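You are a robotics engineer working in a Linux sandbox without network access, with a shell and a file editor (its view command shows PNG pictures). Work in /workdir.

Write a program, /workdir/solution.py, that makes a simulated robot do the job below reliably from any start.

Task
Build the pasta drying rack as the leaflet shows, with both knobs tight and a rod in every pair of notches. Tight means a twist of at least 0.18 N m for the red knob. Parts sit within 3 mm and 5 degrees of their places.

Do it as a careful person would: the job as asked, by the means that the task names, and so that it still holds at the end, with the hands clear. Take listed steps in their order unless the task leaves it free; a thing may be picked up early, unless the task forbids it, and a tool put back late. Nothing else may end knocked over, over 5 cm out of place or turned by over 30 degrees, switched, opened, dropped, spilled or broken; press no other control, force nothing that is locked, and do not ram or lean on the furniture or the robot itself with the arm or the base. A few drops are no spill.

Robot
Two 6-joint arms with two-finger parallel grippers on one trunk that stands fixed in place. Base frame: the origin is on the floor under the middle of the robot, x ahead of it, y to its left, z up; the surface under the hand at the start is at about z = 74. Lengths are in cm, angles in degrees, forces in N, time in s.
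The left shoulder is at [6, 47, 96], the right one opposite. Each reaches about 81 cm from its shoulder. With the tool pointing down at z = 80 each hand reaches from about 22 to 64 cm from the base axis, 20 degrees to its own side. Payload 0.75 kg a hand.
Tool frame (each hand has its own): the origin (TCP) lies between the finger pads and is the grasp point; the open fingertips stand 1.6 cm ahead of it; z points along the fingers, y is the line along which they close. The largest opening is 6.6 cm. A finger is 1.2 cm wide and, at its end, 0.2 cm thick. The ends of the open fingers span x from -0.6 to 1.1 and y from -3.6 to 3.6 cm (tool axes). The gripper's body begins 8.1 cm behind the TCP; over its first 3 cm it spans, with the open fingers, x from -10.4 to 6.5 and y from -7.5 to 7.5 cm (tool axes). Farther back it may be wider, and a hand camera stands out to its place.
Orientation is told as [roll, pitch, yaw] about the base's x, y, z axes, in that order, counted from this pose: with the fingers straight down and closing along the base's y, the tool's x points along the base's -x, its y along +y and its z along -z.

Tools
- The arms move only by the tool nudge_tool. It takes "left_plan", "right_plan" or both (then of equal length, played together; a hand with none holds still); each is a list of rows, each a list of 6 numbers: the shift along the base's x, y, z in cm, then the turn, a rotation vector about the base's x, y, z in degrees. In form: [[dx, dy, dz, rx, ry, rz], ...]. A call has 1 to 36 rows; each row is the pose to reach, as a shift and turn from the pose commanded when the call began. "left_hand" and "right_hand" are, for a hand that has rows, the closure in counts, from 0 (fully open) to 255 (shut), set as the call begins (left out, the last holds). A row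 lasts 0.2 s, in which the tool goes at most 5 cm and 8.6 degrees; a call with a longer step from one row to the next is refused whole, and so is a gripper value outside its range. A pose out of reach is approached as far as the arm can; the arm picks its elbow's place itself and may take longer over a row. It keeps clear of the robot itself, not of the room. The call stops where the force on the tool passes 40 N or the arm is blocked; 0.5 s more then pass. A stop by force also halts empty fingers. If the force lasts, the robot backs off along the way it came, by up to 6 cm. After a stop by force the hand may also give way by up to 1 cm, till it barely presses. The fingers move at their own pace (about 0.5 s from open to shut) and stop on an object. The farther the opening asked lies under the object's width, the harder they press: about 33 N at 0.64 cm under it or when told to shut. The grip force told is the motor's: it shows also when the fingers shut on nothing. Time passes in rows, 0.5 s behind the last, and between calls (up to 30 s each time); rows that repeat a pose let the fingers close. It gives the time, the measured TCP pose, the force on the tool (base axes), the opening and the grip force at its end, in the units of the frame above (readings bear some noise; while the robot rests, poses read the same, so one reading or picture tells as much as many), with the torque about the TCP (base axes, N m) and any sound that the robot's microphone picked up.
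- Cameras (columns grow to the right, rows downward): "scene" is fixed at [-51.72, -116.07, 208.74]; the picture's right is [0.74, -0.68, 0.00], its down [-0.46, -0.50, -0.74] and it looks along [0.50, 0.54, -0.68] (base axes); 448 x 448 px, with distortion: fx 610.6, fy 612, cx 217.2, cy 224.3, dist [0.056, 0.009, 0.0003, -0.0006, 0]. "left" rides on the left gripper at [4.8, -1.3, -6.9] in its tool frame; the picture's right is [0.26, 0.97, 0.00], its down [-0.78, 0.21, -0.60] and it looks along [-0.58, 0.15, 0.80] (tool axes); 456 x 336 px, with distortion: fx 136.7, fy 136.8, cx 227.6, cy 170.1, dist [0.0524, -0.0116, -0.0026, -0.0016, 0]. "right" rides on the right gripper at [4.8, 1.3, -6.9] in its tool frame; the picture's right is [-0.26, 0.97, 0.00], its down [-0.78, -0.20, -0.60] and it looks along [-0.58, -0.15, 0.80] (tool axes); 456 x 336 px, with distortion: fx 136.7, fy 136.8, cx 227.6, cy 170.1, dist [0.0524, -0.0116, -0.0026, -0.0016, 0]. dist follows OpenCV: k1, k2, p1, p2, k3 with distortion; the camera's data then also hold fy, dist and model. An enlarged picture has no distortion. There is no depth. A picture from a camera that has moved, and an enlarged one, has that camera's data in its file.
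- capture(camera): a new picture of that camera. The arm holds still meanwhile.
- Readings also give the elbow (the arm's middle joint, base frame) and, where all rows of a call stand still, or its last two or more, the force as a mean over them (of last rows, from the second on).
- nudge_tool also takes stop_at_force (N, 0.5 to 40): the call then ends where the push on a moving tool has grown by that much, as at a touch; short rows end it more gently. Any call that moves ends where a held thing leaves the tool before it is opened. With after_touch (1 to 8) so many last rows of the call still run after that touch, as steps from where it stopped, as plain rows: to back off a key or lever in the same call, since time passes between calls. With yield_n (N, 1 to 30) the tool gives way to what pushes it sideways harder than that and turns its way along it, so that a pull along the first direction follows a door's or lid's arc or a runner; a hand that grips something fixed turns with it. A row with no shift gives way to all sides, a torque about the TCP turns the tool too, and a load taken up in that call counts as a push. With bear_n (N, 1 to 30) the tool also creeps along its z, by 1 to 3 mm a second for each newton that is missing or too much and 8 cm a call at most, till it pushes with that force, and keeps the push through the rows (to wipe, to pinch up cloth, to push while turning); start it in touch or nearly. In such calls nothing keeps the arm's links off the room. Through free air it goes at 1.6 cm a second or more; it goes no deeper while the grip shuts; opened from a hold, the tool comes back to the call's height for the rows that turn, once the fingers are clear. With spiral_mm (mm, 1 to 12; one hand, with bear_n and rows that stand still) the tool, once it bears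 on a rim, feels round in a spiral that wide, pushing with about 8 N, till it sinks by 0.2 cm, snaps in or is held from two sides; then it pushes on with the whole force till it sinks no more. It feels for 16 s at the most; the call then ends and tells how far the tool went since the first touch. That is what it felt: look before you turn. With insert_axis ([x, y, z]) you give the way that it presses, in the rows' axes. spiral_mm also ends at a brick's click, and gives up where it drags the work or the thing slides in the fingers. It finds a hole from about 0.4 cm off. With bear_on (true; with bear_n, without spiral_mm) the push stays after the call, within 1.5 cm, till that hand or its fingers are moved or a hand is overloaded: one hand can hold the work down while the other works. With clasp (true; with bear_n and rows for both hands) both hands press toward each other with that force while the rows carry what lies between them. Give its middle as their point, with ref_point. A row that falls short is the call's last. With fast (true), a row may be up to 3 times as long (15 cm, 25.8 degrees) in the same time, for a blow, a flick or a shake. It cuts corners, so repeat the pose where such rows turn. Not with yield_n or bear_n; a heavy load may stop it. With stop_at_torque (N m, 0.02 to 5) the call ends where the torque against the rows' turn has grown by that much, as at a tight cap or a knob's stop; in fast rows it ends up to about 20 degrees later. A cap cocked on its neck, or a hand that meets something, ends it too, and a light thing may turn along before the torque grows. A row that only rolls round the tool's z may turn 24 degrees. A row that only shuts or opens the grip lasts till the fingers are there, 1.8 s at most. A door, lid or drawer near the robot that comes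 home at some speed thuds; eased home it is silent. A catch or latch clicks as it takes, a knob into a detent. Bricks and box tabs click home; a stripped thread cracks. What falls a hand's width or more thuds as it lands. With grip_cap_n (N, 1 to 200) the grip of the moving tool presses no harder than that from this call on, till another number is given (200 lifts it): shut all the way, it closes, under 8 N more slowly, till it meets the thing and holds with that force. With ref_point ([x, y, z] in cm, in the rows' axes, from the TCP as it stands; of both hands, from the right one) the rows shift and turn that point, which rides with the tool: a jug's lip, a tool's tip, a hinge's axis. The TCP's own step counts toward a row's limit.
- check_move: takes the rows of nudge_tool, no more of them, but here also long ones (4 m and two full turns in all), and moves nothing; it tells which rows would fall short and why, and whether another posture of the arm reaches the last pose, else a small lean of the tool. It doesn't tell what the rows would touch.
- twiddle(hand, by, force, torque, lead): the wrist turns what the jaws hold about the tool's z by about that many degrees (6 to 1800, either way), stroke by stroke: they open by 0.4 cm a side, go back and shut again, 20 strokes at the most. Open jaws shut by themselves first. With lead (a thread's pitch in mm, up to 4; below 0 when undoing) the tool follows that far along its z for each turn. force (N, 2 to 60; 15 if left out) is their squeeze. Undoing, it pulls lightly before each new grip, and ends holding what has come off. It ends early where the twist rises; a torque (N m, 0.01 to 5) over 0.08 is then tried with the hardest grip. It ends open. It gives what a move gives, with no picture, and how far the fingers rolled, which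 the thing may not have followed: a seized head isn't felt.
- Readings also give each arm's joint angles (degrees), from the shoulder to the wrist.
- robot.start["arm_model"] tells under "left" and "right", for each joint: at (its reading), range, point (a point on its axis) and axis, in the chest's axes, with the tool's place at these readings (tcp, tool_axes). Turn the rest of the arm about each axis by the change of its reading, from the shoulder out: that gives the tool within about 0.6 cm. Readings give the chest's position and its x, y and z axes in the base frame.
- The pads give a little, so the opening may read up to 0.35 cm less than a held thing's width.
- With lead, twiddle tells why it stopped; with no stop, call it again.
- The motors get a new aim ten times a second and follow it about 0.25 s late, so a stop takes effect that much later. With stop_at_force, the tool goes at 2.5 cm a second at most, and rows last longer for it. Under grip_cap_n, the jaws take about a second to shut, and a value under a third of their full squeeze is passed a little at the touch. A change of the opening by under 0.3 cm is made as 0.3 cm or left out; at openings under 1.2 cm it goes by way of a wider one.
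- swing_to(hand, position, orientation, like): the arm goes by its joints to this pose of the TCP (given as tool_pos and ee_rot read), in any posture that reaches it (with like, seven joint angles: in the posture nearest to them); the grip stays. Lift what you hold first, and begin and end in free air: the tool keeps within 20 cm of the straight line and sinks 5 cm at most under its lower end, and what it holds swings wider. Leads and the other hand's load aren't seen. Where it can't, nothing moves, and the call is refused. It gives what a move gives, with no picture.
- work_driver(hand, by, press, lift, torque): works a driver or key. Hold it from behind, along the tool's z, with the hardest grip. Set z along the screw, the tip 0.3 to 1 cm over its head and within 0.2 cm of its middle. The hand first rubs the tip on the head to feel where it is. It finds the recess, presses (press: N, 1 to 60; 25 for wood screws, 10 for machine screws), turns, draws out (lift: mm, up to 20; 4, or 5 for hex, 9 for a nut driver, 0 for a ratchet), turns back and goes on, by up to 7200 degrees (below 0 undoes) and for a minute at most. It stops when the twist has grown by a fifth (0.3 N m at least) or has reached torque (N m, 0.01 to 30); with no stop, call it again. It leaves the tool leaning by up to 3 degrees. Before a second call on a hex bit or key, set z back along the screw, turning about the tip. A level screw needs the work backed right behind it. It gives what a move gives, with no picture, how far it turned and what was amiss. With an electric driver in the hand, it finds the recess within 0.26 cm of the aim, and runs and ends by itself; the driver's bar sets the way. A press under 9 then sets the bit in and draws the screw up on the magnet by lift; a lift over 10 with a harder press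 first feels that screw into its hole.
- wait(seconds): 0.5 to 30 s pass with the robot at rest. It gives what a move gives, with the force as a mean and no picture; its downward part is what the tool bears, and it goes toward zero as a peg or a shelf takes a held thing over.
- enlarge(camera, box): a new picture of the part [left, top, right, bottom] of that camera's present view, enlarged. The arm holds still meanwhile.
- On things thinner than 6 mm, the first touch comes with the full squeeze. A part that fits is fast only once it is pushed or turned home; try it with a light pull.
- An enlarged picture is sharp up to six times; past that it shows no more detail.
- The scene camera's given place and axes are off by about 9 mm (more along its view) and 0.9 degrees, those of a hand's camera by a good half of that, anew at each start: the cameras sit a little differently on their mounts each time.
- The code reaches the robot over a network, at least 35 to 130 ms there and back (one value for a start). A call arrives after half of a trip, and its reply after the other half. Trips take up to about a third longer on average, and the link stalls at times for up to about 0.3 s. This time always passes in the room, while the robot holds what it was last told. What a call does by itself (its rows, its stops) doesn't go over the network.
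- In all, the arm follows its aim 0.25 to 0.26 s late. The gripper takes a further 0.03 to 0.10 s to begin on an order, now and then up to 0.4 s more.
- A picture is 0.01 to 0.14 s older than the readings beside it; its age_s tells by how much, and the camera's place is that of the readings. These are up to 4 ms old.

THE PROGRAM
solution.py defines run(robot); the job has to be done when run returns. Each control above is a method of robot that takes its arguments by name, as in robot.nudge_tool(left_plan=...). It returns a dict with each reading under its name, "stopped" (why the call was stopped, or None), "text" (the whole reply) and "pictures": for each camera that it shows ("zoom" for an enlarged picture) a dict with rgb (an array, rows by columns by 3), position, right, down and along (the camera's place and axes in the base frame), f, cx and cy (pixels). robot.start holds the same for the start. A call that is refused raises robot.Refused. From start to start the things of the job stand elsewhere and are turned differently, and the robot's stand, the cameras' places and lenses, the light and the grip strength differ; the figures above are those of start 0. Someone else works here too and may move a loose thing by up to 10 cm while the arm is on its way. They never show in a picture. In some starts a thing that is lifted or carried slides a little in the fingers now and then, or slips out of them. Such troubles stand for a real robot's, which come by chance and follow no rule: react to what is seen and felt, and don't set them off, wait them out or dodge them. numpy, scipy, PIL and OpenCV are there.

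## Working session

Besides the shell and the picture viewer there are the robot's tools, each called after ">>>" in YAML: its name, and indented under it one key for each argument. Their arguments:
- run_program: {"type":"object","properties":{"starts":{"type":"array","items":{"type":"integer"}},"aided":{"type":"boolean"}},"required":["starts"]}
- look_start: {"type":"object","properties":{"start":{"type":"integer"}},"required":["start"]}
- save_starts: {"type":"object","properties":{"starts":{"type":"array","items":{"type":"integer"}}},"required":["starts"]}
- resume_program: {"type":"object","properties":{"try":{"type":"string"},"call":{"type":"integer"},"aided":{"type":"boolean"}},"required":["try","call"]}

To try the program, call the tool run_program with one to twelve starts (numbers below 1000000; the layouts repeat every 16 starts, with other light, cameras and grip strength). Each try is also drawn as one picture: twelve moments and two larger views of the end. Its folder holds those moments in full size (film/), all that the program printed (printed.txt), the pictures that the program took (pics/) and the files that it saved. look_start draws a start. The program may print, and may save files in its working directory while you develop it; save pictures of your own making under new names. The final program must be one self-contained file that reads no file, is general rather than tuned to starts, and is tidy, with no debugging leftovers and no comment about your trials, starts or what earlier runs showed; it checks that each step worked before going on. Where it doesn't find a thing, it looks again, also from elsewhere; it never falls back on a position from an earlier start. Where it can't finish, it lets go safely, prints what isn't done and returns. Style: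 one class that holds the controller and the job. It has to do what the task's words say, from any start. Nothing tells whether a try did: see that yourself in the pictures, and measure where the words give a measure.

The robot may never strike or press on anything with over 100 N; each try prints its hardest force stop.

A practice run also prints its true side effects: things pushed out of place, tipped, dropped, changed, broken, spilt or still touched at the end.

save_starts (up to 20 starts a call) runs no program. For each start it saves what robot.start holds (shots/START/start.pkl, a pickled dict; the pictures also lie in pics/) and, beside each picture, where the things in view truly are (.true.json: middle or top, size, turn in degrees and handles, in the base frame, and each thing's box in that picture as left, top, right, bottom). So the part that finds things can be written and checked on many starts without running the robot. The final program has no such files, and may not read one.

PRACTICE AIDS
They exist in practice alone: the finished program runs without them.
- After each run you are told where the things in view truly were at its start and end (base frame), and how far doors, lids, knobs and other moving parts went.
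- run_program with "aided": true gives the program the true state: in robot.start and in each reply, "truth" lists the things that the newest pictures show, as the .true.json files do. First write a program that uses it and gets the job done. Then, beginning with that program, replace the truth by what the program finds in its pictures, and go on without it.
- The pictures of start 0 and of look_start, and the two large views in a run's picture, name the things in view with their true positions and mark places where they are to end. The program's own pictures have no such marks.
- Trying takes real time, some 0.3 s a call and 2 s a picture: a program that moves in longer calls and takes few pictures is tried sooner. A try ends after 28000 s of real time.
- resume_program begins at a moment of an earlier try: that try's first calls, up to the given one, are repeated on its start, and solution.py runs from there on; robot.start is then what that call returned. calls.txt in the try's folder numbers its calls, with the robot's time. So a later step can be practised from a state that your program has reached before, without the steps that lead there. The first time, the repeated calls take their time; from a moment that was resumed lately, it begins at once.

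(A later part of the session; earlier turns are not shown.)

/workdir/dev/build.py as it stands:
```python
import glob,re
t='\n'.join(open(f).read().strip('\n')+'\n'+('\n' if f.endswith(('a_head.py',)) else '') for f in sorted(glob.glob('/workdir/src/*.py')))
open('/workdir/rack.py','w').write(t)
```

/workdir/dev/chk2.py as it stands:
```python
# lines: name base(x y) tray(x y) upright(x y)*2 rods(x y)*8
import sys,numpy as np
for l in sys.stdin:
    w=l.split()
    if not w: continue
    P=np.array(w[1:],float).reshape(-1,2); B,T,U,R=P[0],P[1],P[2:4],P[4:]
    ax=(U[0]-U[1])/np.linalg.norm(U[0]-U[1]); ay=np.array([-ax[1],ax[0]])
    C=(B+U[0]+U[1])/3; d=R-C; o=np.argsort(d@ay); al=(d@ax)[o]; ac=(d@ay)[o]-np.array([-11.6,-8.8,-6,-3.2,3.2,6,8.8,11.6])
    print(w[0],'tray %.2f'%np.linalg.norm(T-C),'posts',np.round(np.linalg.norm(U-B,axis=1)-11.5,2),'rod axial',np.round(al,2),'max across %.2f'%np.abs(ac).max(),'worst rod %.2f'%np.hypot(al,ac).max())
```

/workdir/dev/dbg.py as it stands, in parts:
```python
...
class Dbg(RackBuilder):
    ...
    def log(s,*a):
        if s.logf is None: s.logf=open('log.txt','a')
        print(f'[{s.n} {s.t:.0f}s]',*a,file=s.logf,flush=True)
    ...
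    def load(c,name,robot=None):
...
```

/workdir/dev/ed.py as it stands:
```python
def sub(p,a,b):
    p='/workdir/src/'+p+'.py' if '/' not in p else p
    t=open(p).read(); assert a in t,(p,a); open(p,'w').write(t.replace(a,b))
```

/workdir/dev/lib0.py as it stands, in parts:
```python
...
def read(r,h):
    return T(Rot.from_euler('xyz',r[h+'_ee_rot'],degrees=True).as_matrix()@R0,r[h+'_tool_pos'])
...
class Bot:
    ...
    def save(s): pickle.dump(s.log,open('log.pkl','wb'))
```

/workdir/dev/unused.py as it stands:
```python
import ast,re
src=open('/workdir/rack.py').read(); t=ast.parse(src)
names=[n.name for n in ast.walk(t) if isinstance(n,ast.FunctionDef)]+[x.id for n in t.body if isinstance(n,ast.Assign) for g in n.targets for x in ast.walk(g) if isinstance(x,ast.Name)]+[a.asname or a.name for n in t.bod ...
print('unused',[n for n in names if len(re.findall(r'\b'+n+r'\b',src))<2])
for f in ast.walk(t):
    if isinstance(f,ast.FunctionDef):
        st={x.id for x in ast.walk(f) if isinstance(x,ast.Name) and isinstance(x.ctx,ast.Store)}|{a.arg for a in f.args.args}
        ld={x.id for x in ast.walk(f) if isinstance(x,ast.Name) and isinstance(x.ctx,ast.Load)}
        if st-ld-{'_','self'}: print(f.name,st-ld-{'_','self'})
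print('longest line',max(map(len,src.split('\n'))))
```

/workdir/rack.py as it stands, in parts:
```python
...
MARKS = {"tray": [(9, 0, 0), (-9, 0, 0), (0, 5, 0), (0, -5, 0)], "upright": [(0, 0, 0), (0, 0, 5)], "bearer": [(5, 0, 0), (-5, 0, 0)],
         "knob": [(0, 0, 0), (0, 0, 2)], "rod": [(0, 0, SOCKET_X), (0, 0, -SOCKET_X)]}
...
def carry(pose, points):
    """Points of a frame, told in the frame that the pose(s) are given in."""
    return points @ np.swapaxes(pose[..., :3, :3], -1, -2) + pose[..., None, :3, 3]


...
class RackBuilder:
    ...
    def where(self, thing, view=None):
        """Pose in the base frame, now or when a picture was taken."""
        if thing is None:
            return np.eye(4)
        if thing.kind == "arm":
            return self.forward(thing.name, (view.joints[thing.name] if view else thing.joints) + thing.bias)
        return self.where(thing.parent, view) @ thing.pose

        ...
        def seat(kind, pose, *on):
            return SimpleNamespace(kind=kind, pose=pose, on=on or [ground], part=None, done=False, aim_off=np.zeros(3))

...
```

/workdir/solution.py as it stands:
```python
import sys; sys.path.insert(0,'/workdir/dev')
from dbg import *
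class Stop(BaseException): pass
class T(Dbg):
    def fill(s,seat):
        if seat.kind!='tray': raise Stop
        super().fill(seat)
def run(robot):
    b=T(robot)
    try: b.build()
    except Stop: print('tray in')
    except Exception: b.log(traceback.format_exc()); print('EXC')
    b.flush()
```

```bash
cd /workdir; python3 - <<'E'
import glob,re,ast
import numpy as np
num=lambda s:[float(x) for x in re.findall(r'-?\d+\.?\d*(?:e-?\d+)?',s)]
X=[];M=[]
for f in sorted(glob.glob('runs/05[357]*/log.txt')):
    L=open(f).read().split('\n')
    M+=[num(l.split('FILLED rod')[1])[1] for l in L if 'FILLED rod' in l]
    T=[ast.literal_eval(l.split('TRUE ')[1]) for l in L if ' TRUE ' in l]
    if not T: continue
    B=[[c for n,c in t if n=='notched bearer'] for t in T]; B=[b for b in B if len(b)==2]
    if not B: continue
    a,b=np.array(B[-1])[:,:2]; ax=(a-b)/np.linalg.norm(a-b); ax*=np.sign(ax[1])
    base=[c for t in T for n,c in t if n=='rack base'][-1]
    rods={}
    for t in T[-3:]:
        for n,c in t:
            if n=='drying rod':
                d=np.array(c[:2])-base[:2]; rods[round((d[0]*ax[1]-d[1]*ax[0])/1.4)]=d@ax
    if len(rods)!=8: continue
    v=np.array([rods[k] for k in sorted(rods)])
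    own=[num(l.split('FILLED rod')[1])[2:4]@ax for l in L if 'FILLED rod' in l][-8:]
    ins=[num(l.split('own')[1])[:2]@ax for l in L if 'seat rod' in l][-8:]
    best=max(([0,7,1,6,2,5,3,4],[7,0,6,1,5,2,4,3]),key=lambda o:np.corrcoef(v[o],ins)[0,1])
    X+=list(zip(v[best],own,ins))
X=np.array(X); print(len(X),np.corrcoef(X.T).round(2),X.std(0).round(3),(X[:,0]-X[:,1]).std(),(X[:,0]-X[:,2]).std())
M=np.array(M); print(len(M),np.percentile(M,[50,90,97,99,100]))
E
```

```text
96 [[1.   0.6  0.58]
 [0.6  1.   0.73]
 [0.58 0.73 1.  ]] [0.092 0.059 0.073] 0.07336613851141241 0.07713545668865837
252 [0.09   0.18   0.2847 0.3249 0.37  ]
```

```bash
cd /workdir/dev; cat > /tmp/e.py <<'E'
from dbg import *
import glob,re
num=lambda s:[float(x) for x in re.findall(r'-?\d+\.?\d*(?:e-?\d+)?',s)]
A=[]
for f in sorted(glob.glob('/workdir/runs/0[345]*/f15.pkl')):
    d=f.split('/')[3]
    if int(d[:3])<36: continue
    x=pickle.load(open(f,'rb')); ax=x['parts'][0].pose[:2,0]
    for l in open(f'/workdir/runs/{d}/log.txt'):
        if 'FILLED rod' in l:
            n=num(l.split('FILLED rod')[1]); A.append((abs(n[2:4]@ax),n[1],d))
A.sort(reverse=True); print(len(A),[(round(a,2),m,d) for a,m,d in A[:14]])
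E
PYTHONPATH=.:$PYTHONPATH python3 /tmp/e.py
```

```text
424 [(np.float64(0.2), 0.2, '053_start63'), (np.float64(0.16), 0.16, '038_start45'), (np.float64(0.16), 0.22, '053_start63'), (np.float64(0.15), 0.16, '036_start38'), (np.float64(0.15), 0.15, '057_start204'), (np.float64(0.15), 0.18, '057_start207'), (np.float64(0.14), 0.14, '057_start201'), (np.float64(0.14), 0.16, '057_start206'), (np.float64(0.14), 0.18, '053_start63'), (np.float64(0.14), 0.18, '040_start56'), (np.float64(0.14), 0.37, '053_start63'), (np.float64(0.13), 0.14, '057_start85'), (np.float64(0.13), 0.15, '055_start71'), (np.float64(0.13), 0.14, '040_start53')]
```

```bash
cd /workdir/dev; cat > /tmp/e.py <<'E'
from dbg import *
import glob,re
num=lambda s:[float(x) for x in re.findall(r'-?\d+\.?\d*(?:e-?\d+)?',s)]
A=[]
for f in sorted(glob.glob('/workdir/runs/0[345]*/f15.pkl')):
    d=f.split('/')[3]
    if int(d[:3])<36: continue
    x=pickle.load(open(f,'rb')); ax=x['parts'][0].pose[:2,0]
    for l in open(f'/workdir/runs/{d}/log.txt'):
        if ' seat rod' in l and 'own' in l:
            n=num(l.split('seat rod')[1]); A.append((float(abs(n[2:4]@ax)),n[1],d))
A.sort(reverse=True); print(len(A),[(round(a,2),m,d) for a,m,d in A[:12]])
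E
PYTHONPATH=.:$PYTHONPATH python3 /tmp/e.py
```

```text
533 [(0.31, 0.33, '039_start44'), (0.28, 0.33, '039_start44'), (0.25, 0.31, '040_start55'), (0.24, 0.38, '053_start62'), (0.24, 0.25, '057_start205'), (0.24, 0.25, '057_start205'), (0.23, 0.28, '040_start55'), (0.23, 0.27, '040_start55'), (0.23, 0.26, '053_start68'), (0.22, 0.36, '040_start55'), (0.22, 0.25, '040_start55'), (0.21, 0.28, '055_start78')]
```

```bash
cd /workdir/dev; cat > /tmp/e2.py <<'E'
from ed import sub
sub('k_job','''        """How far a seat's part is from its place. A raised edge of the tray counts more: it rides on a rail."""
        marks = np.array(MARKS[seat.kind])
        misses = carry(self.where(seat.part), marks) - carry(self.target(seat), marks)
        return max(np.linalg.norm(misses, axis=1).max(), 3 * misses[:, 2].max() * (seat.kind == "tray"))
''','''        """How far a seat's part is from its place. A tray that rides on a rail and a rod that sticks out count more."""
        marks, target = np.array(MARKS[seat.kind]), self.target(seat)
        misses = carry(self.where(seat.part), marks) - carry(target, marks)
        axial = misses @ target[:3, 2]
        return max(np.linalg.norm(misses, axis=1).max(), {"tray": 3 * axial.max(), "rod": 1.7 * abs(axial[0])}.get(seat.kind, 0))
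''')
E
PYTHONPATH=.:$PYTHONPATH python3 /tmp/e2.py && python3 build.py && python3 unused.py; python3 mock.py 027_start17 036_start38 2>&1 | tail -4; cd ..; cp rack.py solution.py; cp rack.py dev/rack_060.py; diff dev/rack_056.py rack.py
```

```text
unused ['run', '__init__']
longest line 142
027_start17 ok cpu 36s sim 509s calls 499 pics 162 grasps 28 lays 4 slides 1
036_start38 ok cpu 29s sim 496s calls 502 pics 164 grasps 28 lays 4 slides 1
59c59
< BEYOND = {"upright": (0.17, 0.0, 0.38, 0.17)}
---
> BEYOND = {"upright": (0.17, 0.0, 0.38, 0.17), "bearer": (0.0, 0.12, 0.0, -0.12)}
165a166,167
> # The ways in which a load can shift and pivot between the pads, in the tool's frame.
> PIVOTS = np.array([shift(x, 0, 0.8) @ spin("y", pitch) @ shift(z=-0.8) for x in (-1.5, 0, 1.5) for pitch in range(-60, 61, 10)])
497,498c499,501
<         self.things.append(SimpleNamespace(name=name, kind=kind, shape=self.shapes.get(kind), parent=None, pose=np.eye(4),
<                                            slot=slice(size, size + 6), seat=None, lost=kind in self.shapes, fallen=False, spot=None))
---
>         self.things.append(SimpleNamespace(name=name, kind=kind, shape=self.shapes.get(kind), slot=slice(size, size + 6),
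>                                            parent=None, pose=np.eye(4), seat=None, spot=None,
>                                            lost=kind in self.shapes, fallen=False, misses=0))
1080a1084,1085
>         if part.parent and rating < 0.4:
>             guesses = np.vstack([guesses, PIVOTS @ pose])
1082c1087
<         better = self.recognise(part, guesses, [view], *spread, part.parent, max(rating + 0.08, 0.55))
---
>         better = self.recognise(part, guesses, [view], *spread, part.parent, max(rating + 0.12, 0.55))
1323c1328
<         """Measures a part that is about to be gripped; someone may have moved it. Setbacks make a poorer fit do."""
---
>         """Measures a part that is about to be gripped; someone may have moved it. Each miss makes a poorer fit do."""
1327c1332
<             seen = self.realign(view, part) or seen and self.rating(part, [view]) > min(0.52, 0.56 - 0.04 * self.stalls)
---
>             seen = self.realign(view, part) or seen and self.rating(part, [view]) > 0.52 - 0.1 * part.misses
1328a1334
>             part.misses += 1
1382,1385c1388
<         if not seen:
<             x, pitch = np.mgrid[-1.5:2:1.5, -60:61:10].reshape(2, -1)
<             guesses = shift(x, 0, 0.8) @ spin("y", pitch) @ shift(z=-0.8) @ pose
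<             seen = self.recognise(part, guesses, [view], *SLIPPED[part.kind], arm)
---
>         seen = seen or self.recognise(part, PIVOTS @ pose, [view], *SLIPPED[part.kind], arm)
1446c1449,1450
<             price, joints, symmetry = self.placings(arm, part.kind, pose, hold[None], self.obstacles(part))
---
>             spare = 0 if handy else 0.6  # at a pinch the fingertips may touch down first
>             price, joints, symmetry = self.placings(arm, part.kind, shift(z=spare) @ pose, hold[None], self.obstacles(part))
1730,1733c1734,1738
<         """How far a seat's part is from its place. A raised edge of the tray counts more: it rides on a rail."""
<         marks = np.array(MARKS[seat.kind])
<         misses = carry(self.where(seat.part), marks) - carry(self.target(seat), marks)
<         return max(np.linalg.norm(misses, axis=1).max(), 3 * misses[:, 2].max() * (seat.kind == "tray"))
---
>         """How far a seat's part is from its place. A tray that rides on a rail and a rod that sticks out count more."""
>         marks, target = np.array(MARKS[seat.kind]), self.target(seat)
>         misses = carry(self.where(seat.part), marks) - carry(target, marks)
>         axial = misses @ target[:3, 2]
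>         return max(np.linalg.norm(misses, axis=1).max(), {"tray": 3 * axial.max(), "rod": 1.7 * abs(axial[0])}.get(seat.kind, 0))
1793a1799,1800
>             if hindered and height > 0 and seat.kind == "bearer":  # on top of the tenon, a push would only tip it
>                 return False
1846c1853
<         """Sets the tray down on the corner next to the fingers, draws that corner up against the rails, and lays the tray flat."""
---
>         """Sets the tray down on the corner next to the fingers, draws that corner up against the rails, and lowers the rest."""
1851,1852c1858,1859
<         def held(short, height, tilt=1):
<             lean = spin("x", -3.5 * tilt * sides[1]) @ spin("y", 2 * tilt * sides[0])
---
>         def held(short, height, tilt=(3.5, 2)):
>             lean = spin("x", -tilt[0] * sides[1]) @ spin("y", tilt[1] * sides[0])
1858a1866,1868
>         high = np.clip(gap(held(0.7, 0), self.where(arm))[2], 0, 0.3)  # sticking joints leave the corner up
>         if high > 0.1:
>             self.glide(arm, held(0.7, -high), 0.25, free=False)
1861c1871
<         for goal in (held(-0.25, -0.08), held(-0.25, -0.15, 0)):
---
>         for goal in (held(-0.25, -0.08 - high), held(-0.25, -0.15 - high, (1, 1.5))):
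1983a1994,1995
>             if arm.load and not self.attempt(lambda: self.in_hand(arm)):  # it may hang low or hide the view
>                 self.attempt(lambda: self.lay_aside(arm, self.where(self.base)))
```

>>> run_program:
  starts: [90,91,92,93,94,95,96,97,98,99,100,101]

```text
start 90: the program ran to its end; ended at 866 s after 642 calls; force stops 0; side effects: none; picture: runs/060_start90/film.png
truly, at the start (base frame, cm): rack base middle [47.6, -15.1, 75.5], turned 94.0 degrees; flour tray middle [40.2, -58.0, 74.9], turned -96.0 degrees; square upright middle [53.7, -35.9, 75.3], turned -91.0 degrees; notched bearer middle [27.0, -19.7, 74.9], turned -103.0 degrees; square upright middle [47.7, -42.0, 75.3], turned -91.0 degrees; notched bearer middle [34.7, -12.3, 74.9], turned -89.0 degrees; drying rod middle [42.4, 30.5, 75.6], turned 1.0 degrees; drying rod middle [42.4, 27.3, 75.6], turned 1.0 degrees; drying rod middle [42.5, 24.1, 75.6], turned 1.0 degrees; drying rod middle [42.5, 20.9, 75.6], turned 1.0 degrees; drying rod middle [42.6, 17.7, 75.6], turned 1.0 degrees; drying rod middle [42.6, 14.5, 75.6], turned 1.0 degrees; drying rod middle [42.7, 11.3, 75.6], turned 1.0 degrees; drying rod middle [42.7, 8.1, 75.6], turned 1.0 degrees; red knob middle [36.6, -30.0, 75.1], turned -101.0 degrees; red knob middle [28.6, -48.2, 75.1], turned 102.0 degrees
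truly, at the end (base frame, cm): rack base middle [47.6, -29.2, 75.5], turned 97.0 degrees; flour tray middle [47.8, -29.3, 77.5], turned -83.0 degrees; square upright middle [46.2, -17.8, 85.4], turned -82.0 degrees; notched bearer middle [46.2, -17.8, 94.5], turned -173.0 degrees; square upright middle [49.0, -40.6, 85.4], turned -82.0 degrees; notched bearer middle [49.0, -40.6, 94.5], turned -174.0 degrees; drying rod middle [50.8, -28.8, 95.0], turned -83.0 degrees; drying rod middle [44.4, -29.6, 95.0], turned -83.0 degrees; drying rod middle [36.1, -30.4, 95.0], turned -83.0 degrees; drying rod middle [59.2, -27.8, 95.0], turned -83.0 degrees; drying rod middle [56.3, -28.1, 95.0], turned -83.0 degrees; drying rod middle [38.9, -30.3, 95.0], turned -83.0 degrees; drying rod middle [53.6, -28.6, 95.0], turned -83.0 degrees; drying rod middle [41.7, -29.9, 95.0], turned 97.0 degrees; red knob middle [49.0, -40.6, 96.5], turned -99.0 degrees; red knob middle [46.2, -17.8, 96.5], turned -165.0 degrees
The rack is built.

start 91: the program ran to its end; ended at 1007 s after 758 calls; force stops 0; side effects: none; picture: runs/060_start91/film.png
truly, at the start (base frame, cm): rack base middle [55.5, -1.0, 75.5], turned -82.0 degrees; flour tray middle [63.4, -43.0, 74.9], turned 66.0 degrees; square upright middle [52.4, -22.0, 75.3], turned -88.0 degrees; notched bearer middle [35.0, -1.4, 74.9], turned -90.0 degrees; square upright middle [53.6, -27.7, 75.3], turned -97.0 degrees; notched bearer middle [42.4, 0.3, 74.9], turned -88.0 degrees; drying rod middle [44.7, 40.9, 75.6], turned 1.0 degrees; drying rod middle [61.2, 50.1, 74.7], turned 0.0 degrees; drying rod middle [44.8, 34.5, 75.6], turned 1.0 degrees; drying rod middle [44.9, 31.3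, 75.6], turned 1.0 degrees; drying rod middle [44.9, 28.1, 75.6], turned 1.0 degrees; drying rod middle [44.9, 24.9, 75.6], turned 1.0 degrees; drying rod middle [45.0, 21.7, 75.6], turned 1.0 degrees; drying rod middle [45.0, 18.5, 75.6], turned 1.0 degrees; red knob middle [35.1, -18.9, 75.1], turned -122.0 degrees; red knob middle [45.3, -34.2, 75.1], turned 37.0 degrees
truly, at the end (base frame, cm): rack base middle [47.1, -32.0, 75.5], turned -93.0 degrees; flour tray middle [47.2, -32.1, 77.5], turned -93.0 degrees; square upright middle [47.7, -20.5, 85.4], turned -92.0 degrees; notched bearer middle [46.5, -43.4, 94.5], turned -4.0 degrees; square upright middle [46.5, -43.4, 85.4], turned -92.0 degrees; notched bearer middle [47.7, -20.5, 94.5], turned 176.0 degrees; drying rod middle [53.0, -32.3, 95.0], turned -93.0 degrees; drying rod middle [43.9, -31.8, 95.0], turned -93.0 degrees; drying rod middle [58.6, -32.6, 95.0], turned -93.0 degrees; drying rod middle [35.5, -31.3, 95.0], turned -93.0 degrees; drying rod middle [55.9, -32.6, 95.0], turned -93.0 degrees; drying rod middle [38.3, -31.5, 95.0], turned -93.0 degrees; drying rod middle [50.3, -32.2, 95.0], turned -93.0 degrees; drying rod middle [41.0, -31.8, 95.0], turned -93.0 degrees; red knob middle [47.7, -20.5, 96.5], turned -138.0 degrees; red knob middle [46.5, -43.4, 96.5], turned 29.0 degrees
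Setback: knob 1 is not where it was
The rack is built.

start 92: the program ran to its end; ended at 905 s after 676 calls; force stops 0; side effects: none; picture: runs/060_start92/film.png
truly, at the start (base frame, cm): rack base middle [42.8, 6.9, 75.5], turned 101.0 degrees; flour tray middle [55.9, -34.8, 74.9], turned -27.0 degrees; square upright middle [42.9, -14.5, 75.3], turned -80.0 degrees; notched bearer middle [23.3, 6.5, 74.9], turned -86.0 degrees; square upright middle [43.0, -21.0, 75.3], turned -89.0 degrees; notched bearer middle [29.1, 6.2, 74.9], turned -94.0 degrees; drying rod middle [48.5, 48.8, 75.6], turned 4.0 degrees; drying rod middle [48.8, 45.6, 75.6], turned 4.0 degrees; drying rod middle [47.7, 57.0, 74.7], turned -175.0 degrees; drying rod middle [49.2, 39.2, 75.6], turned 4.0 degrees; drying rod middle [49.5, 36.1, 75.6], turned 4.0 degrees; drying rod middle [49.7, 32.9, 75.6], turned 4.0 degrees; drying rod middle [49.9, 29.7, 75.6], turned 4.0 degrees; drying rod middle [50.1, 26.5, 75.6], turned 4.0 degrees; red knob middle [24.9, -23.3, 75.1], turned 26.0 degrees; red knob middle [26.1, -12.3, 75.1], turned 76.0 degrees
truly, at the end (base frame, cm): rack base middle [40.1, -23.6, 75.5], turned 68.0 degrees; flour tray middle [40.1, -23.8, 77.5], turned 68.0 degrees; square upright middle [44.3, -12.9, 85.4], turned -110.0 degrees; notched bearer middle [44.3, -12.9, 94.5], turned 158.0 degrees; square upright middle [35.8, -34.3, 85.4], turned -20.0 degrees; notched bearer middle [35.8, -34.3, 94.5], turned -22.0 degrees; drying rod middle [31.9, -20.4, 95.0], turned -112.0 degrees; drying rod middle [45.6, -25.9, 95.0], turned -112.0 degrees; drying rod middle [37.1, -22.4, 95.0], turned 68.0 degrees; drying rod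 middle [50.8, -28.0, 95.0], turned -112.0 degrees; drying rod middle [29.3, -19.2, 95.0], turned -111.0 degrees; drying rod middle [48.2, -26.9, 95.0], turned -112.0 degrees; drying rod middle [43.0, -24.8, 95.0], turned -112.0 degrees; drying rod middle [34.5, -21.4, 95.0], turned -112.0 degrees; red knob middle [44.3, -12.9, 96.5], turned -123.0 degrees; red knob middle [35.8, -34.3, 96.5], turned 82.0 degrees
Setback: the left arm found no way
The rack is built.

start 93: the program ran to its end; ended at 962 s after 705 calls; force stops 0; side effects: none; picture: runs/060_start93/film.png
truly, at the start (base frame, cm): rack base middle [49.5, 6.9, 75.5], turned -84.0 degrees; flour tray middle [50.8, -30.6, 74.9], turned -4.0 degrees; square upright middle [45.8, -14.1, 75.3], turned -86.0 degrees; notched bearer middle [29.1, 1.4, 74.9], turned -79.0 degrees; square upright middle [52.6, -19.8, 75.3], turned -85.0 degrees; notched bearer middle [38.2, 6.8, 74.9], turned -92.0 degrees; drying rod middle [44.0, 47.7, 75.6], turned 0.0 degrees; drying rod middle [44.0, 44.5, 75.6], turned 0.0 degrees; drying rod middle [47.2, 52.5, 74.7], turned -4.0 degrees; drying rod middle [44.0, 38.1, 75.6], turned 0.0 degrees; drying rod middle [44.0, 34.9, 75.6], turned 0.0 degrees; drying rod middle [49.7, 60.6, 74.7], turned -7.0 degrees; drying rod middle [44.0, 28.5, 75.6], turned 0.0 degrees; drying rod middle [44.0, 25.3, 75.6], turned 0.0 degrees; red knob middle [35.2, -24.3, 75.1], turned -25.0 degrees; red knob middle [36.9, -35.6, 75.1], turned -135.0 degrees
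truly, at the end (base frame, cm): rack base middle [49.7, -33.9, 75.5], turned -82.0 degrees; flour tray middle [49.9, -34.0, 77.5], turned 98.0 degrees; square upright middle [48.2, -22.5, 85.4], turned -81.0 degrees; notched bearer middle [48.2, -22.5, 94.5], turned 7.0 degrees; square upright middle [51.2, -45.3, 85.4], turned -81.0 degrees; notched bearer middle [51.2, -45.3, 94.5], turned -173.0 degrees; drying rod middle [41.0, -35.1, 95.0], turned 98.0 degrees; drying rod middle [55.6, -33.2, 95.0], turned 98.0 degrees; drying rod middle [52.9, -33.5, 95.0], turned -82.0 degrees; drying rod middle [38.2, -35.3, 95.0], turned -82.0 degrees; drying rod middle [61.2, -32.4, 95.0], turned -82.0 degrees; drying rod middle [58.5, -32.8, 95.0], turned -82.0 degrees; drying rod middle [46.5, -34.4, 95.0], turned -82.0 degrees; drying rod middle [43.7, -34.7, 95.0], turned -82.0 degrees; red knob middle [48.2, -22.5, 96.5], turned 100.0 degrees; red knob middle [51.2, -45.3, 96.5], turned 78.0 degrees
The rack is built.

start 94: the program ran to its end; ended at 927 s after 653 calls; force stops 0; side effects: none; picture: runs/060_start94/film.png
truly, at the start (base frame, cm): rack base middle [48.9, -10.7, 75.5], turned 88.0 degrees; flour tray middle [53.5, -49.7, 74.9], turned -151.0 degrees; square upright middle [55.3, -30.8, 75.3], turned -91.0 degrees; notched bearer middle [27.6, -6.7, 74.9], turned -89.0 degrees; square upright middle [51.1, -37.8, 75.3], turned -92.0 degrees; notched bearer middle [37.0, -16.8, 74.9], turned -86.0 degrees; drying rod middle [41.6, 38.4, 74.7], turned 4.0 degrees; drying rod middle [45.4, 28.6, 75.6], turned 6.0 degrees; drying rod middle [45.7, 25.4, 75.6], turned 6.0 degrees; drying rod middle [46.0, 22.3, 75.6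], turned 6.0 degrees; drying rod middle [46.4, 19.1, 75.6], turned 6.0 degrees; drying rod middle [46.7, 15.9, 75.6], turned 6.0 degrees; drying rod middle [47.0, 12.7, 75.6], turned 6.0 degrees; drying rod middle [47.4, 9.5, 75.6], turned 6.0 degrees; red knob middle [30.3, -30.5, 75.1], turned -136.0 degrees; red knob middle [34.2, -38.4, 75.1], turned 115.0 degrees
truly, at the end (base frame, cm): rack base middle [45.3, -17.2, 75.5], turned 124.0 degrees; flour tray middle [45.3, -17.0, 77.5], turned 123.0 degrees; square upright middle [51.8, -26.7, 85.4], turned -54.0 degrees; notched bearer middle [51.8, -26.7, 94.5], turned 34.0 degrees; square upright middle [38.9, -7.6, 85.4], turned -54.0 degrees; notched bearer middle [38.9, -7.6, 94.5], turned -146.0 degrees; drying rod middle [48.0, -15.3, 95.0], turned -56.0 degrees; drying rod middle [40.4, -20.6, 95.0], turned -56.0 degrees; drying rod middle [35.6, -23.5, 95.0], turned -56.0 degrees; drying rod middle [54.9, -10.7, 95.0], turned -56.0 degrees; drying rod middle [38.0, -22.1, 95.0], turned 124.0 degrees; drying rod middle [52.6, -12.2, 95.0], turned -56.0 degrees; drying rod middle [50.4, -13.8, 95.0], turned -56.0 degrees; drying rod middle [42.6, -19.0, 95.0], turned -56.0 degrees; red knob middle [38.9, -7.6, 96.5], turned 132.0 degrees; red knob middle [51.8, -26.7, 96.5], turned -127.0 degrees
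The rack is built.

start 95: the program ran to its end; ended at 1020 s after 705 calls; force stops 0; side effects: none; picture: runs/060_start95/film.png
truly, at the start (base frame, cm): rack base middle [47.7, -10.3, 75.5], turned -49.0 degrees; flour tray middle [46.6, -49.5, 74.9], turned -147.0 degrees; square upright middle [38.4, -29.8, 75.3], turned -86.0 degrees; notched bearer middle [25.7, -4.0, 74.9], turned -87.0 degrees; square upright middle [39.1, -36.0, 75.3], turned -87.0 degrees; notched bearer middle [30.8, -11.0, 74.9], turned -90.0 degrees; drying rod middle [45.3, 46.9, 74.7], turned 148.0 degrees; drying rod middle [41.2, 29.3, 75.6], turned 8.0 degrees; drying rod middle [41.7, 26.1, 75.6], turned 8.0 degrees; drying rod middle [42.1, 23.0, 75.6], turned 8.0 degrees; drying rod middle [42.6, 19.8, 75.6], turned 8.0 degrees; drying rod middle [43.1, 16.6, 75.6], turned 8.0 degrees; drying rod middle [43.5, 13.5, 75.6], turned 8.0 degrees; drying rod middle [44.0, 10.3, 75.6], turned 8.0 degrees; red knob middle [28.0, -43.9, 75.1], turned 127.0 degrees; red knob middle [29.4, -51.7, 75.1], turned 135.0 degrees
truly, at the end (base frame, cm): rack base middle [43.4, -14.9, 75.5], turned -49.0 degrees; flour tray middle [43.2, -14.9, 77.5], turned 131.0 degrees; square upright middle [51.0, -23.5, 85.4], turned -47.0 degrees; notched bearer middle [51.0, -23.5, 94.5], turned 41.0 degrees; square upright middle [35.8, -6.2, 85.4], turned -48.0 degrees; notched bearer middle [35.8, -6.2, 94.5], turned -139.0 degrees; drying rod middle [41.0, -17.0, 95.0], turned -49.0 degrees; drying rod middle [47.9, -10.9, 95.0], turned 131.0 degrees; drying rod middle [36.8, -20.7, 95.0], turned -49.0 degrees; drying rod middle [50.1, -9.1, 95.0], turned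 131.0 degrees; drying rod middle [34.7, -22.5, 95.0], turned 131.0 degrees; drying rod middle [52.0, -7.1, 95.0], turned 131.0 degrees; drying rod middle [39.0, -19.0, 95.0], turned -49.0 degrees; drying rod middle [45.8, -12.8, 95.0], turned 131.0 degrees; red knob middle [35.8, -6.2, 96.5], turned -168.0 degrees; red knob middle [51.0, -23.5, 96.5], turned -160.0 degrees
Setback: tray 1 is not where it was
The rack is built.

start 96: the program ran to its end; ended at 1185 s after 787 calls; force stops 0; side effects: none; picture: runs/060_start96/film.png
truly, at the start (base frame, cm): rack base middle [47.5, -8.9, 75.5], turned -83.0 degrees; flour tray middle [40.9, -53.6, 74.9], turned -103.0 degrees; square upright middle [34.9, -30.6, 75.3], turned -80.0 degrees; notched bearer middle [23.1, -11.3, 74.9], turned -89.0 degrees; square upright middle [42.8, -36.5, 75.3], turned -90.0 degrees; notched bearer middle [31.5, -9.8, 74.9], turned 84.0 degrees; drying rod middle [45.7, 39.5, 74.7], turned -170.0 degrees; drying rod middle [44.0, 28.8, 75.6], turned -2.0 degrees; drying rod middle [43.9, 25.6, 75.6], turned -2.0 degrees; drying rod middle [43.8, 22.4, 75.6], turned -2.0 degrees; drying rod middle [43.7, 19.2, 75.6], turned -2.0 degrees; drying rod middle [43.6, 16.0, 75.6], turned -2.0 degrees; drying rod middle [43.5, 12.8, 75.6], turned -2.0 degrees; drying rod middle [43.5, 9.6, 75.6], turned -2.0 degrees; red knob middle [28.8, -51.2, 75.1], turned 162.0 degrees; red knob middle [27.1, -46.1, 75.1], turned -177.0 degrees
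truly, at the end (base frame, cm): rack base middle [43.6, -21.5, 75.5], turned -80.0 degrees; flour tray middle [43.7, -21.7, 77.5], turned -80.0 degrees; square upright middle [41.5, -10.3, 85.4], turned -80.0 degrees; notched bearer middle [41.5, -10.2, 94.5], turned 10.0 degrees; square upright middle [45.7, -32.9, 85.4], turned -79.0 degrees; notched bearer middle [45.7, -32.9, 94.5], turned -171.0 degrees; drying rod middle [40.5, -22.2, 95.0], turned 100.0 degrees; drying rod middle [49.5, -20.5, 95.0], turned -80.0 degrees; drying rod middle [55.0, -19.6, 95.0], turned 100.0 degrees; drying rod middle [34.9, -23.1, 95.0], turned -80.0 degrees; drying rod middle [32.1, -23.6, 95.0], turned -80.0 degrees; drying rod middle [52.3, -20.0, 95.0], turned -80.0 degrees; drying rod middle [37.6, -22.7, 95.0], turned -80.0 degrees; drying rod middle [46.8, -21.0, 95.0], turned 100.0 degrees; red knob middle [45.7, -32.9, 96.5], turned 108.0 degrees; red knob middle [41.5, -10.3, 96.5], turned 159.0 degrees
Setback: upright 1 is not where it was
Setback: bearer 1 is not where it was
Setback: rod 2 slipped out of the left hand
The rack is built.

start 97: the program ran to its end; ended at 1042 s after 770 calls; force stops 0; side effects: none; picture: runs/060_start97/film.png
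truly, at the start (base frame, cm): rack base middle [49.0, -7.3, 75.5], turned -91.0 degrees; flour tray middle [39.0, -52.3, 74.9], turned 84.0 degrees; square upright middle [46.1, -25.8, 75.3], turned -88.0 degrees; notched bearer middle [27.8, -5.4, 74.9], turned -92.0 degrees; square upright middle [45.8, -35.2, 75.3], turned -89.0 degrees; notched bearer middle [36.9, -8.5, 74.9], turned -96.0 degrees; drying rod middle [45.0, 35.9, 75.6], turned -1.0 degrees; drying rod middle [45.0, 32.7, 75.6], turned -1.0 degrees; drying rod middle [42.5, 46.3, 74.7], turned -11.0 degrees; drying rod middle [44.9, 26.3, 75.6], turned -1.0 degrees; drying rod middle [44.8, 23.1, 75.6], turned -1.0 degrees; drying rod middle [44.8, 19.9, 75.6], turned -1.0 degrees; drying rod middle [44.7, 16.7, 75.6], turned -1.0 degrees; drying rod middle [44.7, 13.5, 75.6], turned -1.0 degrees; red knob middle [30.2, -38.4, 75.1], turned 113.0 degrees; red knob middle [30.9, -28.1, 75.1], turned -34.0 degrees
truly, at the end (base frame, cm): rack base middle [42.6, -21.3, 75.5], turned -90.0 degrees; flour tray middle [42.8, -21.4, 77.5], turned 90.0 degrees; square upright middle [42.7, -32.8, 85.4], turned -88.0 degrees; notched bearer middle [42.7, -32.8, 94.5], turned 0.0 degrees; square upright middle [42.6, -9.8, 85.4], turned -90.0 degrees; notched bearer middle [42.5, -9.8, 94.5], turned -180.0 degrees; drying rod middle [48.6, -21.1, 95.0], turned -90.0 degrees; drying rod middle [39.4, -21.2, 95.0], turned -90.0 degrees; drying rod middle [45.8, -21.1, 95.0], turned -90.0 degrees; drying rod middle [31.1, -21.3, 95.0], turned -90.0 degrees; drying rod middle [54.2, -21.2, 95.0], turned -90.0 degrees; drying rod middle [33.8, -21.3, 95.0], turned -89.0 degrees; drying rod middle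 [36.6, -21.3, 95.0], turned -90.0 degrees; drying rod middle [51.4, -21.2, 95.0], turned 90.0 degrees; red knob middle [42.6, -9.8, 96.5], turned -139.0 degrees; red knob middle [42.7, -32.8, 96.5], turned -129.0 degrees
Setback: tray 1 slipped out of the right hand
Setback: tray 1 seems not to sit
The rack is built.

start 98: the program ran to its end; ended at 989 s after 736 calls; force stops 0; side effects: none; picture: runs/060_start98/film.png
truly, at the start (base frame, cm): rack base middle [58.6, -6.7, 75.5], turned 87.0 degrees; flour tray middle [50.6, -48.8, 74.9], turned 166.0 degrees; square upright middle [53.2, -25.7, 75.3], turned -98.0 degrees; notched bearer middle [29.2, -9.8, 74.9], turned -94.0 degrees; square upright middle [51.8, -35.6, 75.3], turned -99.0 degrees; notched bearer middle [37.7, -11.2, 74.9], turned -85.0 degrees; drying rod middle [54.8, 45.4, 74.7], turned 171.0 degrees; drying rod middle [44.0, 34.5, 75.6], turned 0.0 degrees; drying rod middle [44.0, 31.3, 75.6], turned 0.0 degrees; drying rod middle [44.0, 28.1, 75.6], turned 0.0 degrees; drying rod middle [44.0, 24.9, 75.6], turned 0.0 degrees; drying rod middle [44.0, 21.7, 75.6], turned 0.0 degrees; drying rod middle [39.1, 11.4, 74.7], turned 0.0 degrees; drying rod middle [44.0, 15.3, 75.6], turned 0.0 degrees; red knob middle [46.0, -18.2, 75.1], turned 46.0 degrees; red knob middle [36.8, -34.1, 75.1], turned -7.0 degrees
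truly, at the end (base frame, cm): rack base middle [51.2, -47.4, 75.5], turned 76.0 degrees; flour tray middle [51.3, -47.6, 77.5], turned -104.0 degrees; square upright middle [53.9, -36.2, 85.4], turned -103.0 degrees; notched bearer middle [53.9, -36.2, 94.5], turned 165.0 degrees; square upright middle [48.5, -58.6, 85.4], turned -102.0 degrees; notched bearer middle [48.5, -58.6, 94.5], turned -14.0 degrees; drying rod middle [48.2, -46.4, 95.0], turned 76.0 degrees; drying rod middle [45.5, -45.7, 95.0], turned 76.0 degrees; drying rod middle [59.8, -49.4, 95.0], turned -104.0 degrees; drying rod middle [42.8, -44.9, 95.0], turned -104.0 degrees; drying rod middle [62.6, -49.8, 95.0], turned -104.0 degrees; drying rod middle [40.0, -44.1, 95.0], turned -104.0 degrees; drying rod middle [54.4, -48.0, 95.0], turned 76.0 degrees; drying rod middle [57.1, -48.6, 95.0], turned -104.0 degrees; red knob middle [53.9, -36.2, 96.5], turned -62.0 degrees; red knob middle [48.5, -58.6, 96.5], turned -180.0 degrees
Setback: bearer 1 slipped out of the right hand
The rack is built.

start 99: the program ran to its end; ended at 929 s after 655 calls; force stops 0; side effects: none; picture: runs/060_start99/film.png
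truly, at the start (base frame, cm): rack base middle [57.3, -16.6, 75.5], turned 97.0 degrees; flour tray middle [54.6, -57.6, 74.9], turned 38.0 degrees; square upright middle [56.1, -36.3, 75.3], turned -91.0 degrees; notched bearer middle [33.6, -13.9, 74.9], turned -82.0 degrees; square upright middle [51.1, -41.1, 75.3], turned -92.0 degrees; notched bearer middle [42.8, -18.3, 74.9], turned -88.0 degrees; drying rod middle [49.7, 26.5, 75.6], turned -4.0 degrees; drying rod middle [48.3, 41.4, 74.7], turned -28.0 degrees; drying rod middle [49.3, 20.1, 75.6], turned -4.0 degrees; drying rod middle [49.1, 16.9, 75.6], turned -4.0 degrees; drying rod middle [48.8, 13.7, 75.6], turned -4.0 degrees; drying rod middle [48.6, 10.5, 75.6], turned -4.0 degrees; drying rod middle [48.4, 7.3, 75.6], turned -4.0 degrees; drying rod middle [48.2, 4.1, 75.6], turned -4.0 degrees; red knob middle [35.6, -44.0, 75.1], turned 161.0 degrees; red knob middle [36.7, -50.5, 75.1], turned 103.0 degrees
truly, at the end (base frame, cm): rack base middle [42.9, -18.9, 75.5], turned 108.0 degrees; flour tray middle [43.0, -19.0, 77.5], turned -72.0 degrees; square upright middle [39.4, -8.0, 85.4], turned -72.0 degrees; notched bearer middle [39.4, -8.0, 94.5], turned -162.0 degrees; square upright middle [46.3, -29.9, 85.4], turned -72.0 degrees; notched bearer middle [46.3, -29.9, 94.5], turned 17.0 degrees; drying rod middle [48.6, -17.3, 95.0], turned -72.0 degrees; drying rod middle [39.9, -19.9, 95.0], turned -72.0 degrees; drying rod middle [54.0, -15.5, 95.0], turned -72.0 degrees; drying rod middle [31.8, -22.5, 95.0], turned -72.0 degrees; drying rod middle [51.3, -16.4, 95.0], turned -72.0 degrees; drying rod middle [34.5, -21.6, 95.0], turned -72.0 degrees; drying rod middle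 [37.2, -20.9, 95.0], turned -72.0 degrees; drying rod middle [45.9, -18.0, 95.0], turned -72.0 degrees; red knob middle [39.4, -8.0, 96.5], turned -36.0 degrees; red knob middle [46.3, -29.9, 96.5], turned -155.0 degrees
The rack is built.

start 100: the program ran to its end; ended at 918 s after 695 calls; force stops 0; side effects: none; picture: runs/060_start100/film.png
truly, at the start (base frame, cm): rack base middle [43.8, -13.4, 75.5], turned -95.0 degrees; flour tray middle [42.1, -61.3, 74.9], turned -22.0 degrees; square upright middle [45.5, -33.8, 75.3], turned -92.0 degrees; notched bearer middle [24.5, -19.1, 74.9], turned 95.0 degrees; square upright middle [44.2, -43.3, 75.3], turned -117.0 degrees; notched bearer middle [30.9, -17.6, 74.9], turned -85.0 degrees; drying rod middle [40.2, 27.6, 75.6], turned -4.0 degrees; drying rod middle [40.0, 24.4, 75.6], turned -4.0 degrees; drying rod middle [43.6, 39.8, 74.7], turned 161.0 degrees; drying rod middle [39.6, 18.0, 75.6], turned -4.0 degrees; drying rod middle [39.4, 14.8, 75.6], turned -4.0 degrees; drying rod middle [39.2, 11.7, 75.6], turned -4.0 degrees; drying rod middle [39.0, 8.5, 75.6], turned -4.0 degrees; drying rod middle [38.7, 5.3, 75.6], turned -4.0 degrees; red knob middle [24.5, -56.2, 75.1], turned 82.0 degrees; red knob middle [23.1, -35.7, 75.1], turned 68.0 degrees
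truly, at the end (base frame, cm): rack base middle [44.6, -20.8, 75.5], turned -69.0 degrees; flour tray middle [44.8, -20.9, 77.5], turned 111.0 degrees; square upright middle [40.5, -10.1, 85.4], turned -67.0 degrees; notched bearer middle [48.8, -31.5, 94.5], turned -160.0 degrees; square upright middle [48.8, -31.5, 85.4], turned -68.0 degrees; notched bearer middle [40.5, -10.1, 94.5], turned 21.0 degrees; drying rod middle [41.7, -21.9, 95.0], turned 111.0 degrees; drying rod middle [50.2, -18.6, 95.0], turned -69.0 degrees; drying rod middle [47.6, -19.6, 95.0], turned 111.0 degrees; drying rod middle [33.8, -24.9, 95.0], turned -69.0 degrees; drying rod middle [55.5, -16.5, 95.0], turned -69.0 degrees; drying rod middle [36.5, -24.0, 95.0], turned -69.0 degrees; drying rod middle [39.0, -22.9, 95.0], turned -69.0 degrees; drying rod middle [52.8, -17.6, 95.0], turned -69.0 degrees; red knob middle [40.5, -10.1, 96.5], turned 35.0 degrees; red knob middle [48.8, -31.5, 96.5], turned 117.0 degrees
The rack is built.

start 101: the program ran to its end; ended at 969 s after 710 calls; force stops 0; side effects: none; picture: runs/060_start101/film.png
truly, at the start (base frame, cm): rack base middle [47.8, -9.2, 75.5], turned -88.0 degrees; flour tray middle [46.1, -50.0, 74.9], turned -70.0 degrees; square upright middle [46.4, -30.7, 75.3], turned -93.0 degrees; notched bearer middle [24.0, -7.8, 74.9], turned -89.0 degrees; square upright middle [40.9, -35.8, 75.3], turned -90.0 degrees; notched bearer middle [30.7, -8.8, 74.9], turned -89.0 degrees; drying rod middle [37.3, 32.1, 75.6], turned -1.0 degrees; drying rod middle [45.7, 40.2, 74.7], turned -175.0 degrees; drying rod middle [37.1, 25.7, 75.6], turned -1.0 degrees; drying rod middle [37.1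, 22.5, 75.6], turned -1.0 degrees; drying rod middle [37.0, 19.3, 75.6], turned -1.0 degrees; drying rod middle [36.9, 16.1, 75.6], turned -1.0 degrees; drying rod middle [36.9, 12.9, 75.6], turned -1.0 degrees; drying rod middle [36.8, 9.7, 75.6], turned -1.0 degrees; red knob middle [25.9, -36.5, 75.1], turned -164.0 degrees; red knob middle [24.2, -43.2, 75.1], turned -142.0 degrees
truly, at the end (base frame, cm): rack base middle [43.6, -19.1, 75.5], turned -74.0 degrees; flour tray middle [43.8, -19.2, 77.5], turned -74.0 degrees; square upright middle [46.8, -30.2, 85.4], turned -73.0 degrees; notched bearer middle [46.8, -30.2, 94.5], turned -165.0 degrees; square upright middle [40.5, -8.1, 85.4], turned -73.0 degrees; notched bearer middle [40.5, -8.1, 94.5], turned 15.0 degrees; drying rod middle [49.5, -17.6, 95.0], turned 106.0 degrees; drying rod middle [37.8, -20.8, 95.0], turned 106.0 degrees; drying rod middle [54.8, -16.2, 95.0], turned -74.0 degrees; drying rod middle [32.4, -22.2, 95.0], turned -74.0 degrees; drying rod middle [52.2, -16.8, 95.0], turned -74.0 degrees; drying rod middle [35.1, -21.5, 95.0], turned -74.0 degrees; drying rod middle [46.8, -18.4, 95.0], turned 106.0 degrees; drying rod middle [40.5, -19.8, 95.0], turned 106.0 degrees; red knob middle [46.8, -30.2, 96.5], turned -123.0 degrees; red knob middle [40.5, -8.1, 96.5], turned -69.0 degrees
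Setback: upright 2 slipped out of the right hand
The rack is built.
```

```bash
cd /workdir; cmp rack.py solution.py && cmp rack.py dev/rack_060.py && echo same; python3 dev/chk2.py <<'E'
90 47.6 -29.2 47.8 -29.3 46.2 -17.8 49.0 -40.6 50.8 -28.8 44.4 -29.6 36.1 -30.4 59.2 -27.8 56.3 -28.1 38.9 -30.3 53.6 -28.6 41.7 -29.9
91 47.1 -32.0 47.2 -32.1 47.7 -20.5 46.5 -43.4 53.0 -32.3 43.9 -31.8 58.6 -32.6 35.5 -31.3 55.9 -32.6 38.3 -31.5 50.3 -32.2 41.0 -31.8
92 40.1 -23.6 40.1 -23.8 44.3 -12.9 35.8 -34.3 31.9 -20.4 45.6 -25.9 37.1 -22.4 50.8 -28.0 29.3 -19.2 48.2 -26.9 43.0 -24.8 34.5 -21.4
93 49.7 -33.9 49.9 -34.0 48.2 -22.5 51.2 -45.3 41.0 -35.1 55.6 -33.2 52.9 -33.5 38.2 -35.3 61.2 -32.4 58.5 -32.8 46.5 -34.4 43.7 -34.7
94 45.3 -17.2 45.3 -17.0 51.8 -26.7 38.9 -7.6 48.0 -15.3 40.4 -20.6 35.6 -23.5 54.9 -10.7 38.0 -22.1 52.6 -12.2 50.4 -13.8 42.6 -19.0
95 43.4 -14.9 43.2 -14.9 51.0 -23.5 35.8 -6.2 41.0 -17.0 47.9 -10.9 36.8 -20.7 50.1 -9.1 34.7 -22.5 52.0 -7.1 39.0 -19.0 45.8 -12.8
96 43.6 -21.5 43.7 -21.7 41.5 -10.3 45.7 -32.9 40.5 -22.2 49.5 -20.5 55.0 -19.6 34.9 -23.1 32.1 -23.6 52.3 -20.0 37.6 -22.7 46.8 -21.0
97 42.6 -21.3 42.8 -21.4 42.7 -32.8 42.6 -9.8 48.6 -21.1 39.4 -21.2 45.8 -21.1 31.1 -21.3 54.2 -21.2 33.8 -21.3 36.6 -21.3 51.4 -21.2
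98 51.2 -47.4 51.3 -47.6 53.9 -36.2 48.5 -58.6 48.2 -46.4 45.5 -45.7 59.8 -49.4 42.8 -44.9 62.6 -49.8 40.0 -44.1 54.4 -48.0 57.1 -48.6
99 42.9 -18.9 43.0 -19.0 39.4 -8.0 46.3 -29.9 48.6 -17.3 39.9 -19.9 54.0 -15.5 31.8 -22.5 51.3 -16.4 34.5 -21.6 37.2 -20.9 45.9 -18.0
100 44.6 -20.8 44.8 -20.9 40.5 -10.1 48.8 -31.5 41.7 -21.9 50.2 -18.6 47.6 -19.6 33.8 -24.9 55.5 -16.5 36.5 -24.0 39.0 -22.9 52.8 -17.6
101 43.6 -19.1 43.8 -19.2 46.8 -30.2 40.5 -8.1 49.5 -17.6 37.8 -20.8 54.8 -16.2 32.4 -22.2 52.2 -16.8 35.1 -21.5 46.8 -18.4 40.5 -19.8
E
python3 - <<'E'
from PIL import Image, ImageDraw
W=Image.new('RGB',(4*400,3*400))
for i,s in enumerate(range(90,102)):
    import glob
    fs=sorted(glob.glob(f'/workdir/runs/060_start{s}/film/*'))
    if i==0: print([f.split('/')[-1] for f in fs])
    im=Image.open(fs[-1]).convert('RGB').resize((400,400)); ImageDraw.Draw(im).text((3,3),str(s),fill=(255,255,0)); W.paste(im,(400*(i%4),400*(i//4)))
W.save('/tmp/m.png')
E
```

```text
same
90 tray 0.22 posts [-0.01 -0.01] rod axial [-0.02  0.03 -0.14  0.01 -0.01  0.02 -0.03  0.21] max across 0.08 worst rod 0.21
91 tray 0.17 posts [ 0.02 -0.08] rod axial [-0.03 -0.17 -0.02 -0.07 -0.   -0.15  0.01  0.06] max across 0.10 worst rod 0.18
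92 tray 0.20 posts [-0.01  0.03] rod axial [-0.13 -0.06 -0.09 -0.03  0.02 -0.01 -0.04  0.11] max across 0.03 worst rod 0.13
93 tray 0.22 posts [-0. -0.] rod axial [-0.01 -0.06 -0.08 -0.02 -0.08 -0.01 -0.05  0.11] max across 0.07 worst rod 0.11
94 tray 0.17 posts [0.01 0.04] rod axial [-0.2  -0.02  0.08 -0.01 -0.05  0.05 -0.05 -0.  ] max across 0.09 worst rod 0.20
95 tray 0.20 posts [-0.02  0.05] rod axial [-0.01  0.03  0.2   0.02  0.03 -0.01  0.09 -0.16] max across 0.04 worst rod 0.20
96 tray 0.17 posts [-0.1   0.09] rod axial [-0.15 -0.05 -0.03 -0.03 -0.06 -0.02  0.08  0.1 ] max across 0.11 worst rod 0.15
97 tray 0.19 posts [0. 0.] rod axial [-0.05 -0.04 -0.03 -0.11 -0.19 -0.17 -0.06 -0.05] max across 0.07 worst rod 0.19
98 tray 0.22 posts [0.02 0.02] rod axial [0.34 0.07 0.22 0.17 0.27 0.32 0.46 0.58] max across 0.06 worst rod 0.59
99 tray 0.15 posts [-0.05  0.01] rod axial [-0.07 -0.12 -0.17 -0.02 -0.03 -0.17 -0.03 -0.08] max across 0.08 worst rod 0.17
100 tray 0.19 posts [-0.04 -0.01] rod axial [ 0.08  0.03  0.04  0.05  0.04  0.08 -0.04  0.09] max across 0.09 worst rod 0.12
101 tray 0.18 posts [ 0.05 -0.07] rod axial [-0.13 -0.06  0.   -0.22  0.16  0.13  0.1   0.24] max across 0.08 worst rod 0.25
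['00_0s.png', '01_46s.png', '02_73s.png', '03_113s.png', '04_162s.png', '05_203s.png', '06_280s.png', '07_352s.png', '08_491s.png', '09_675s.png', '10_753s.png', '11_866s.png']
```

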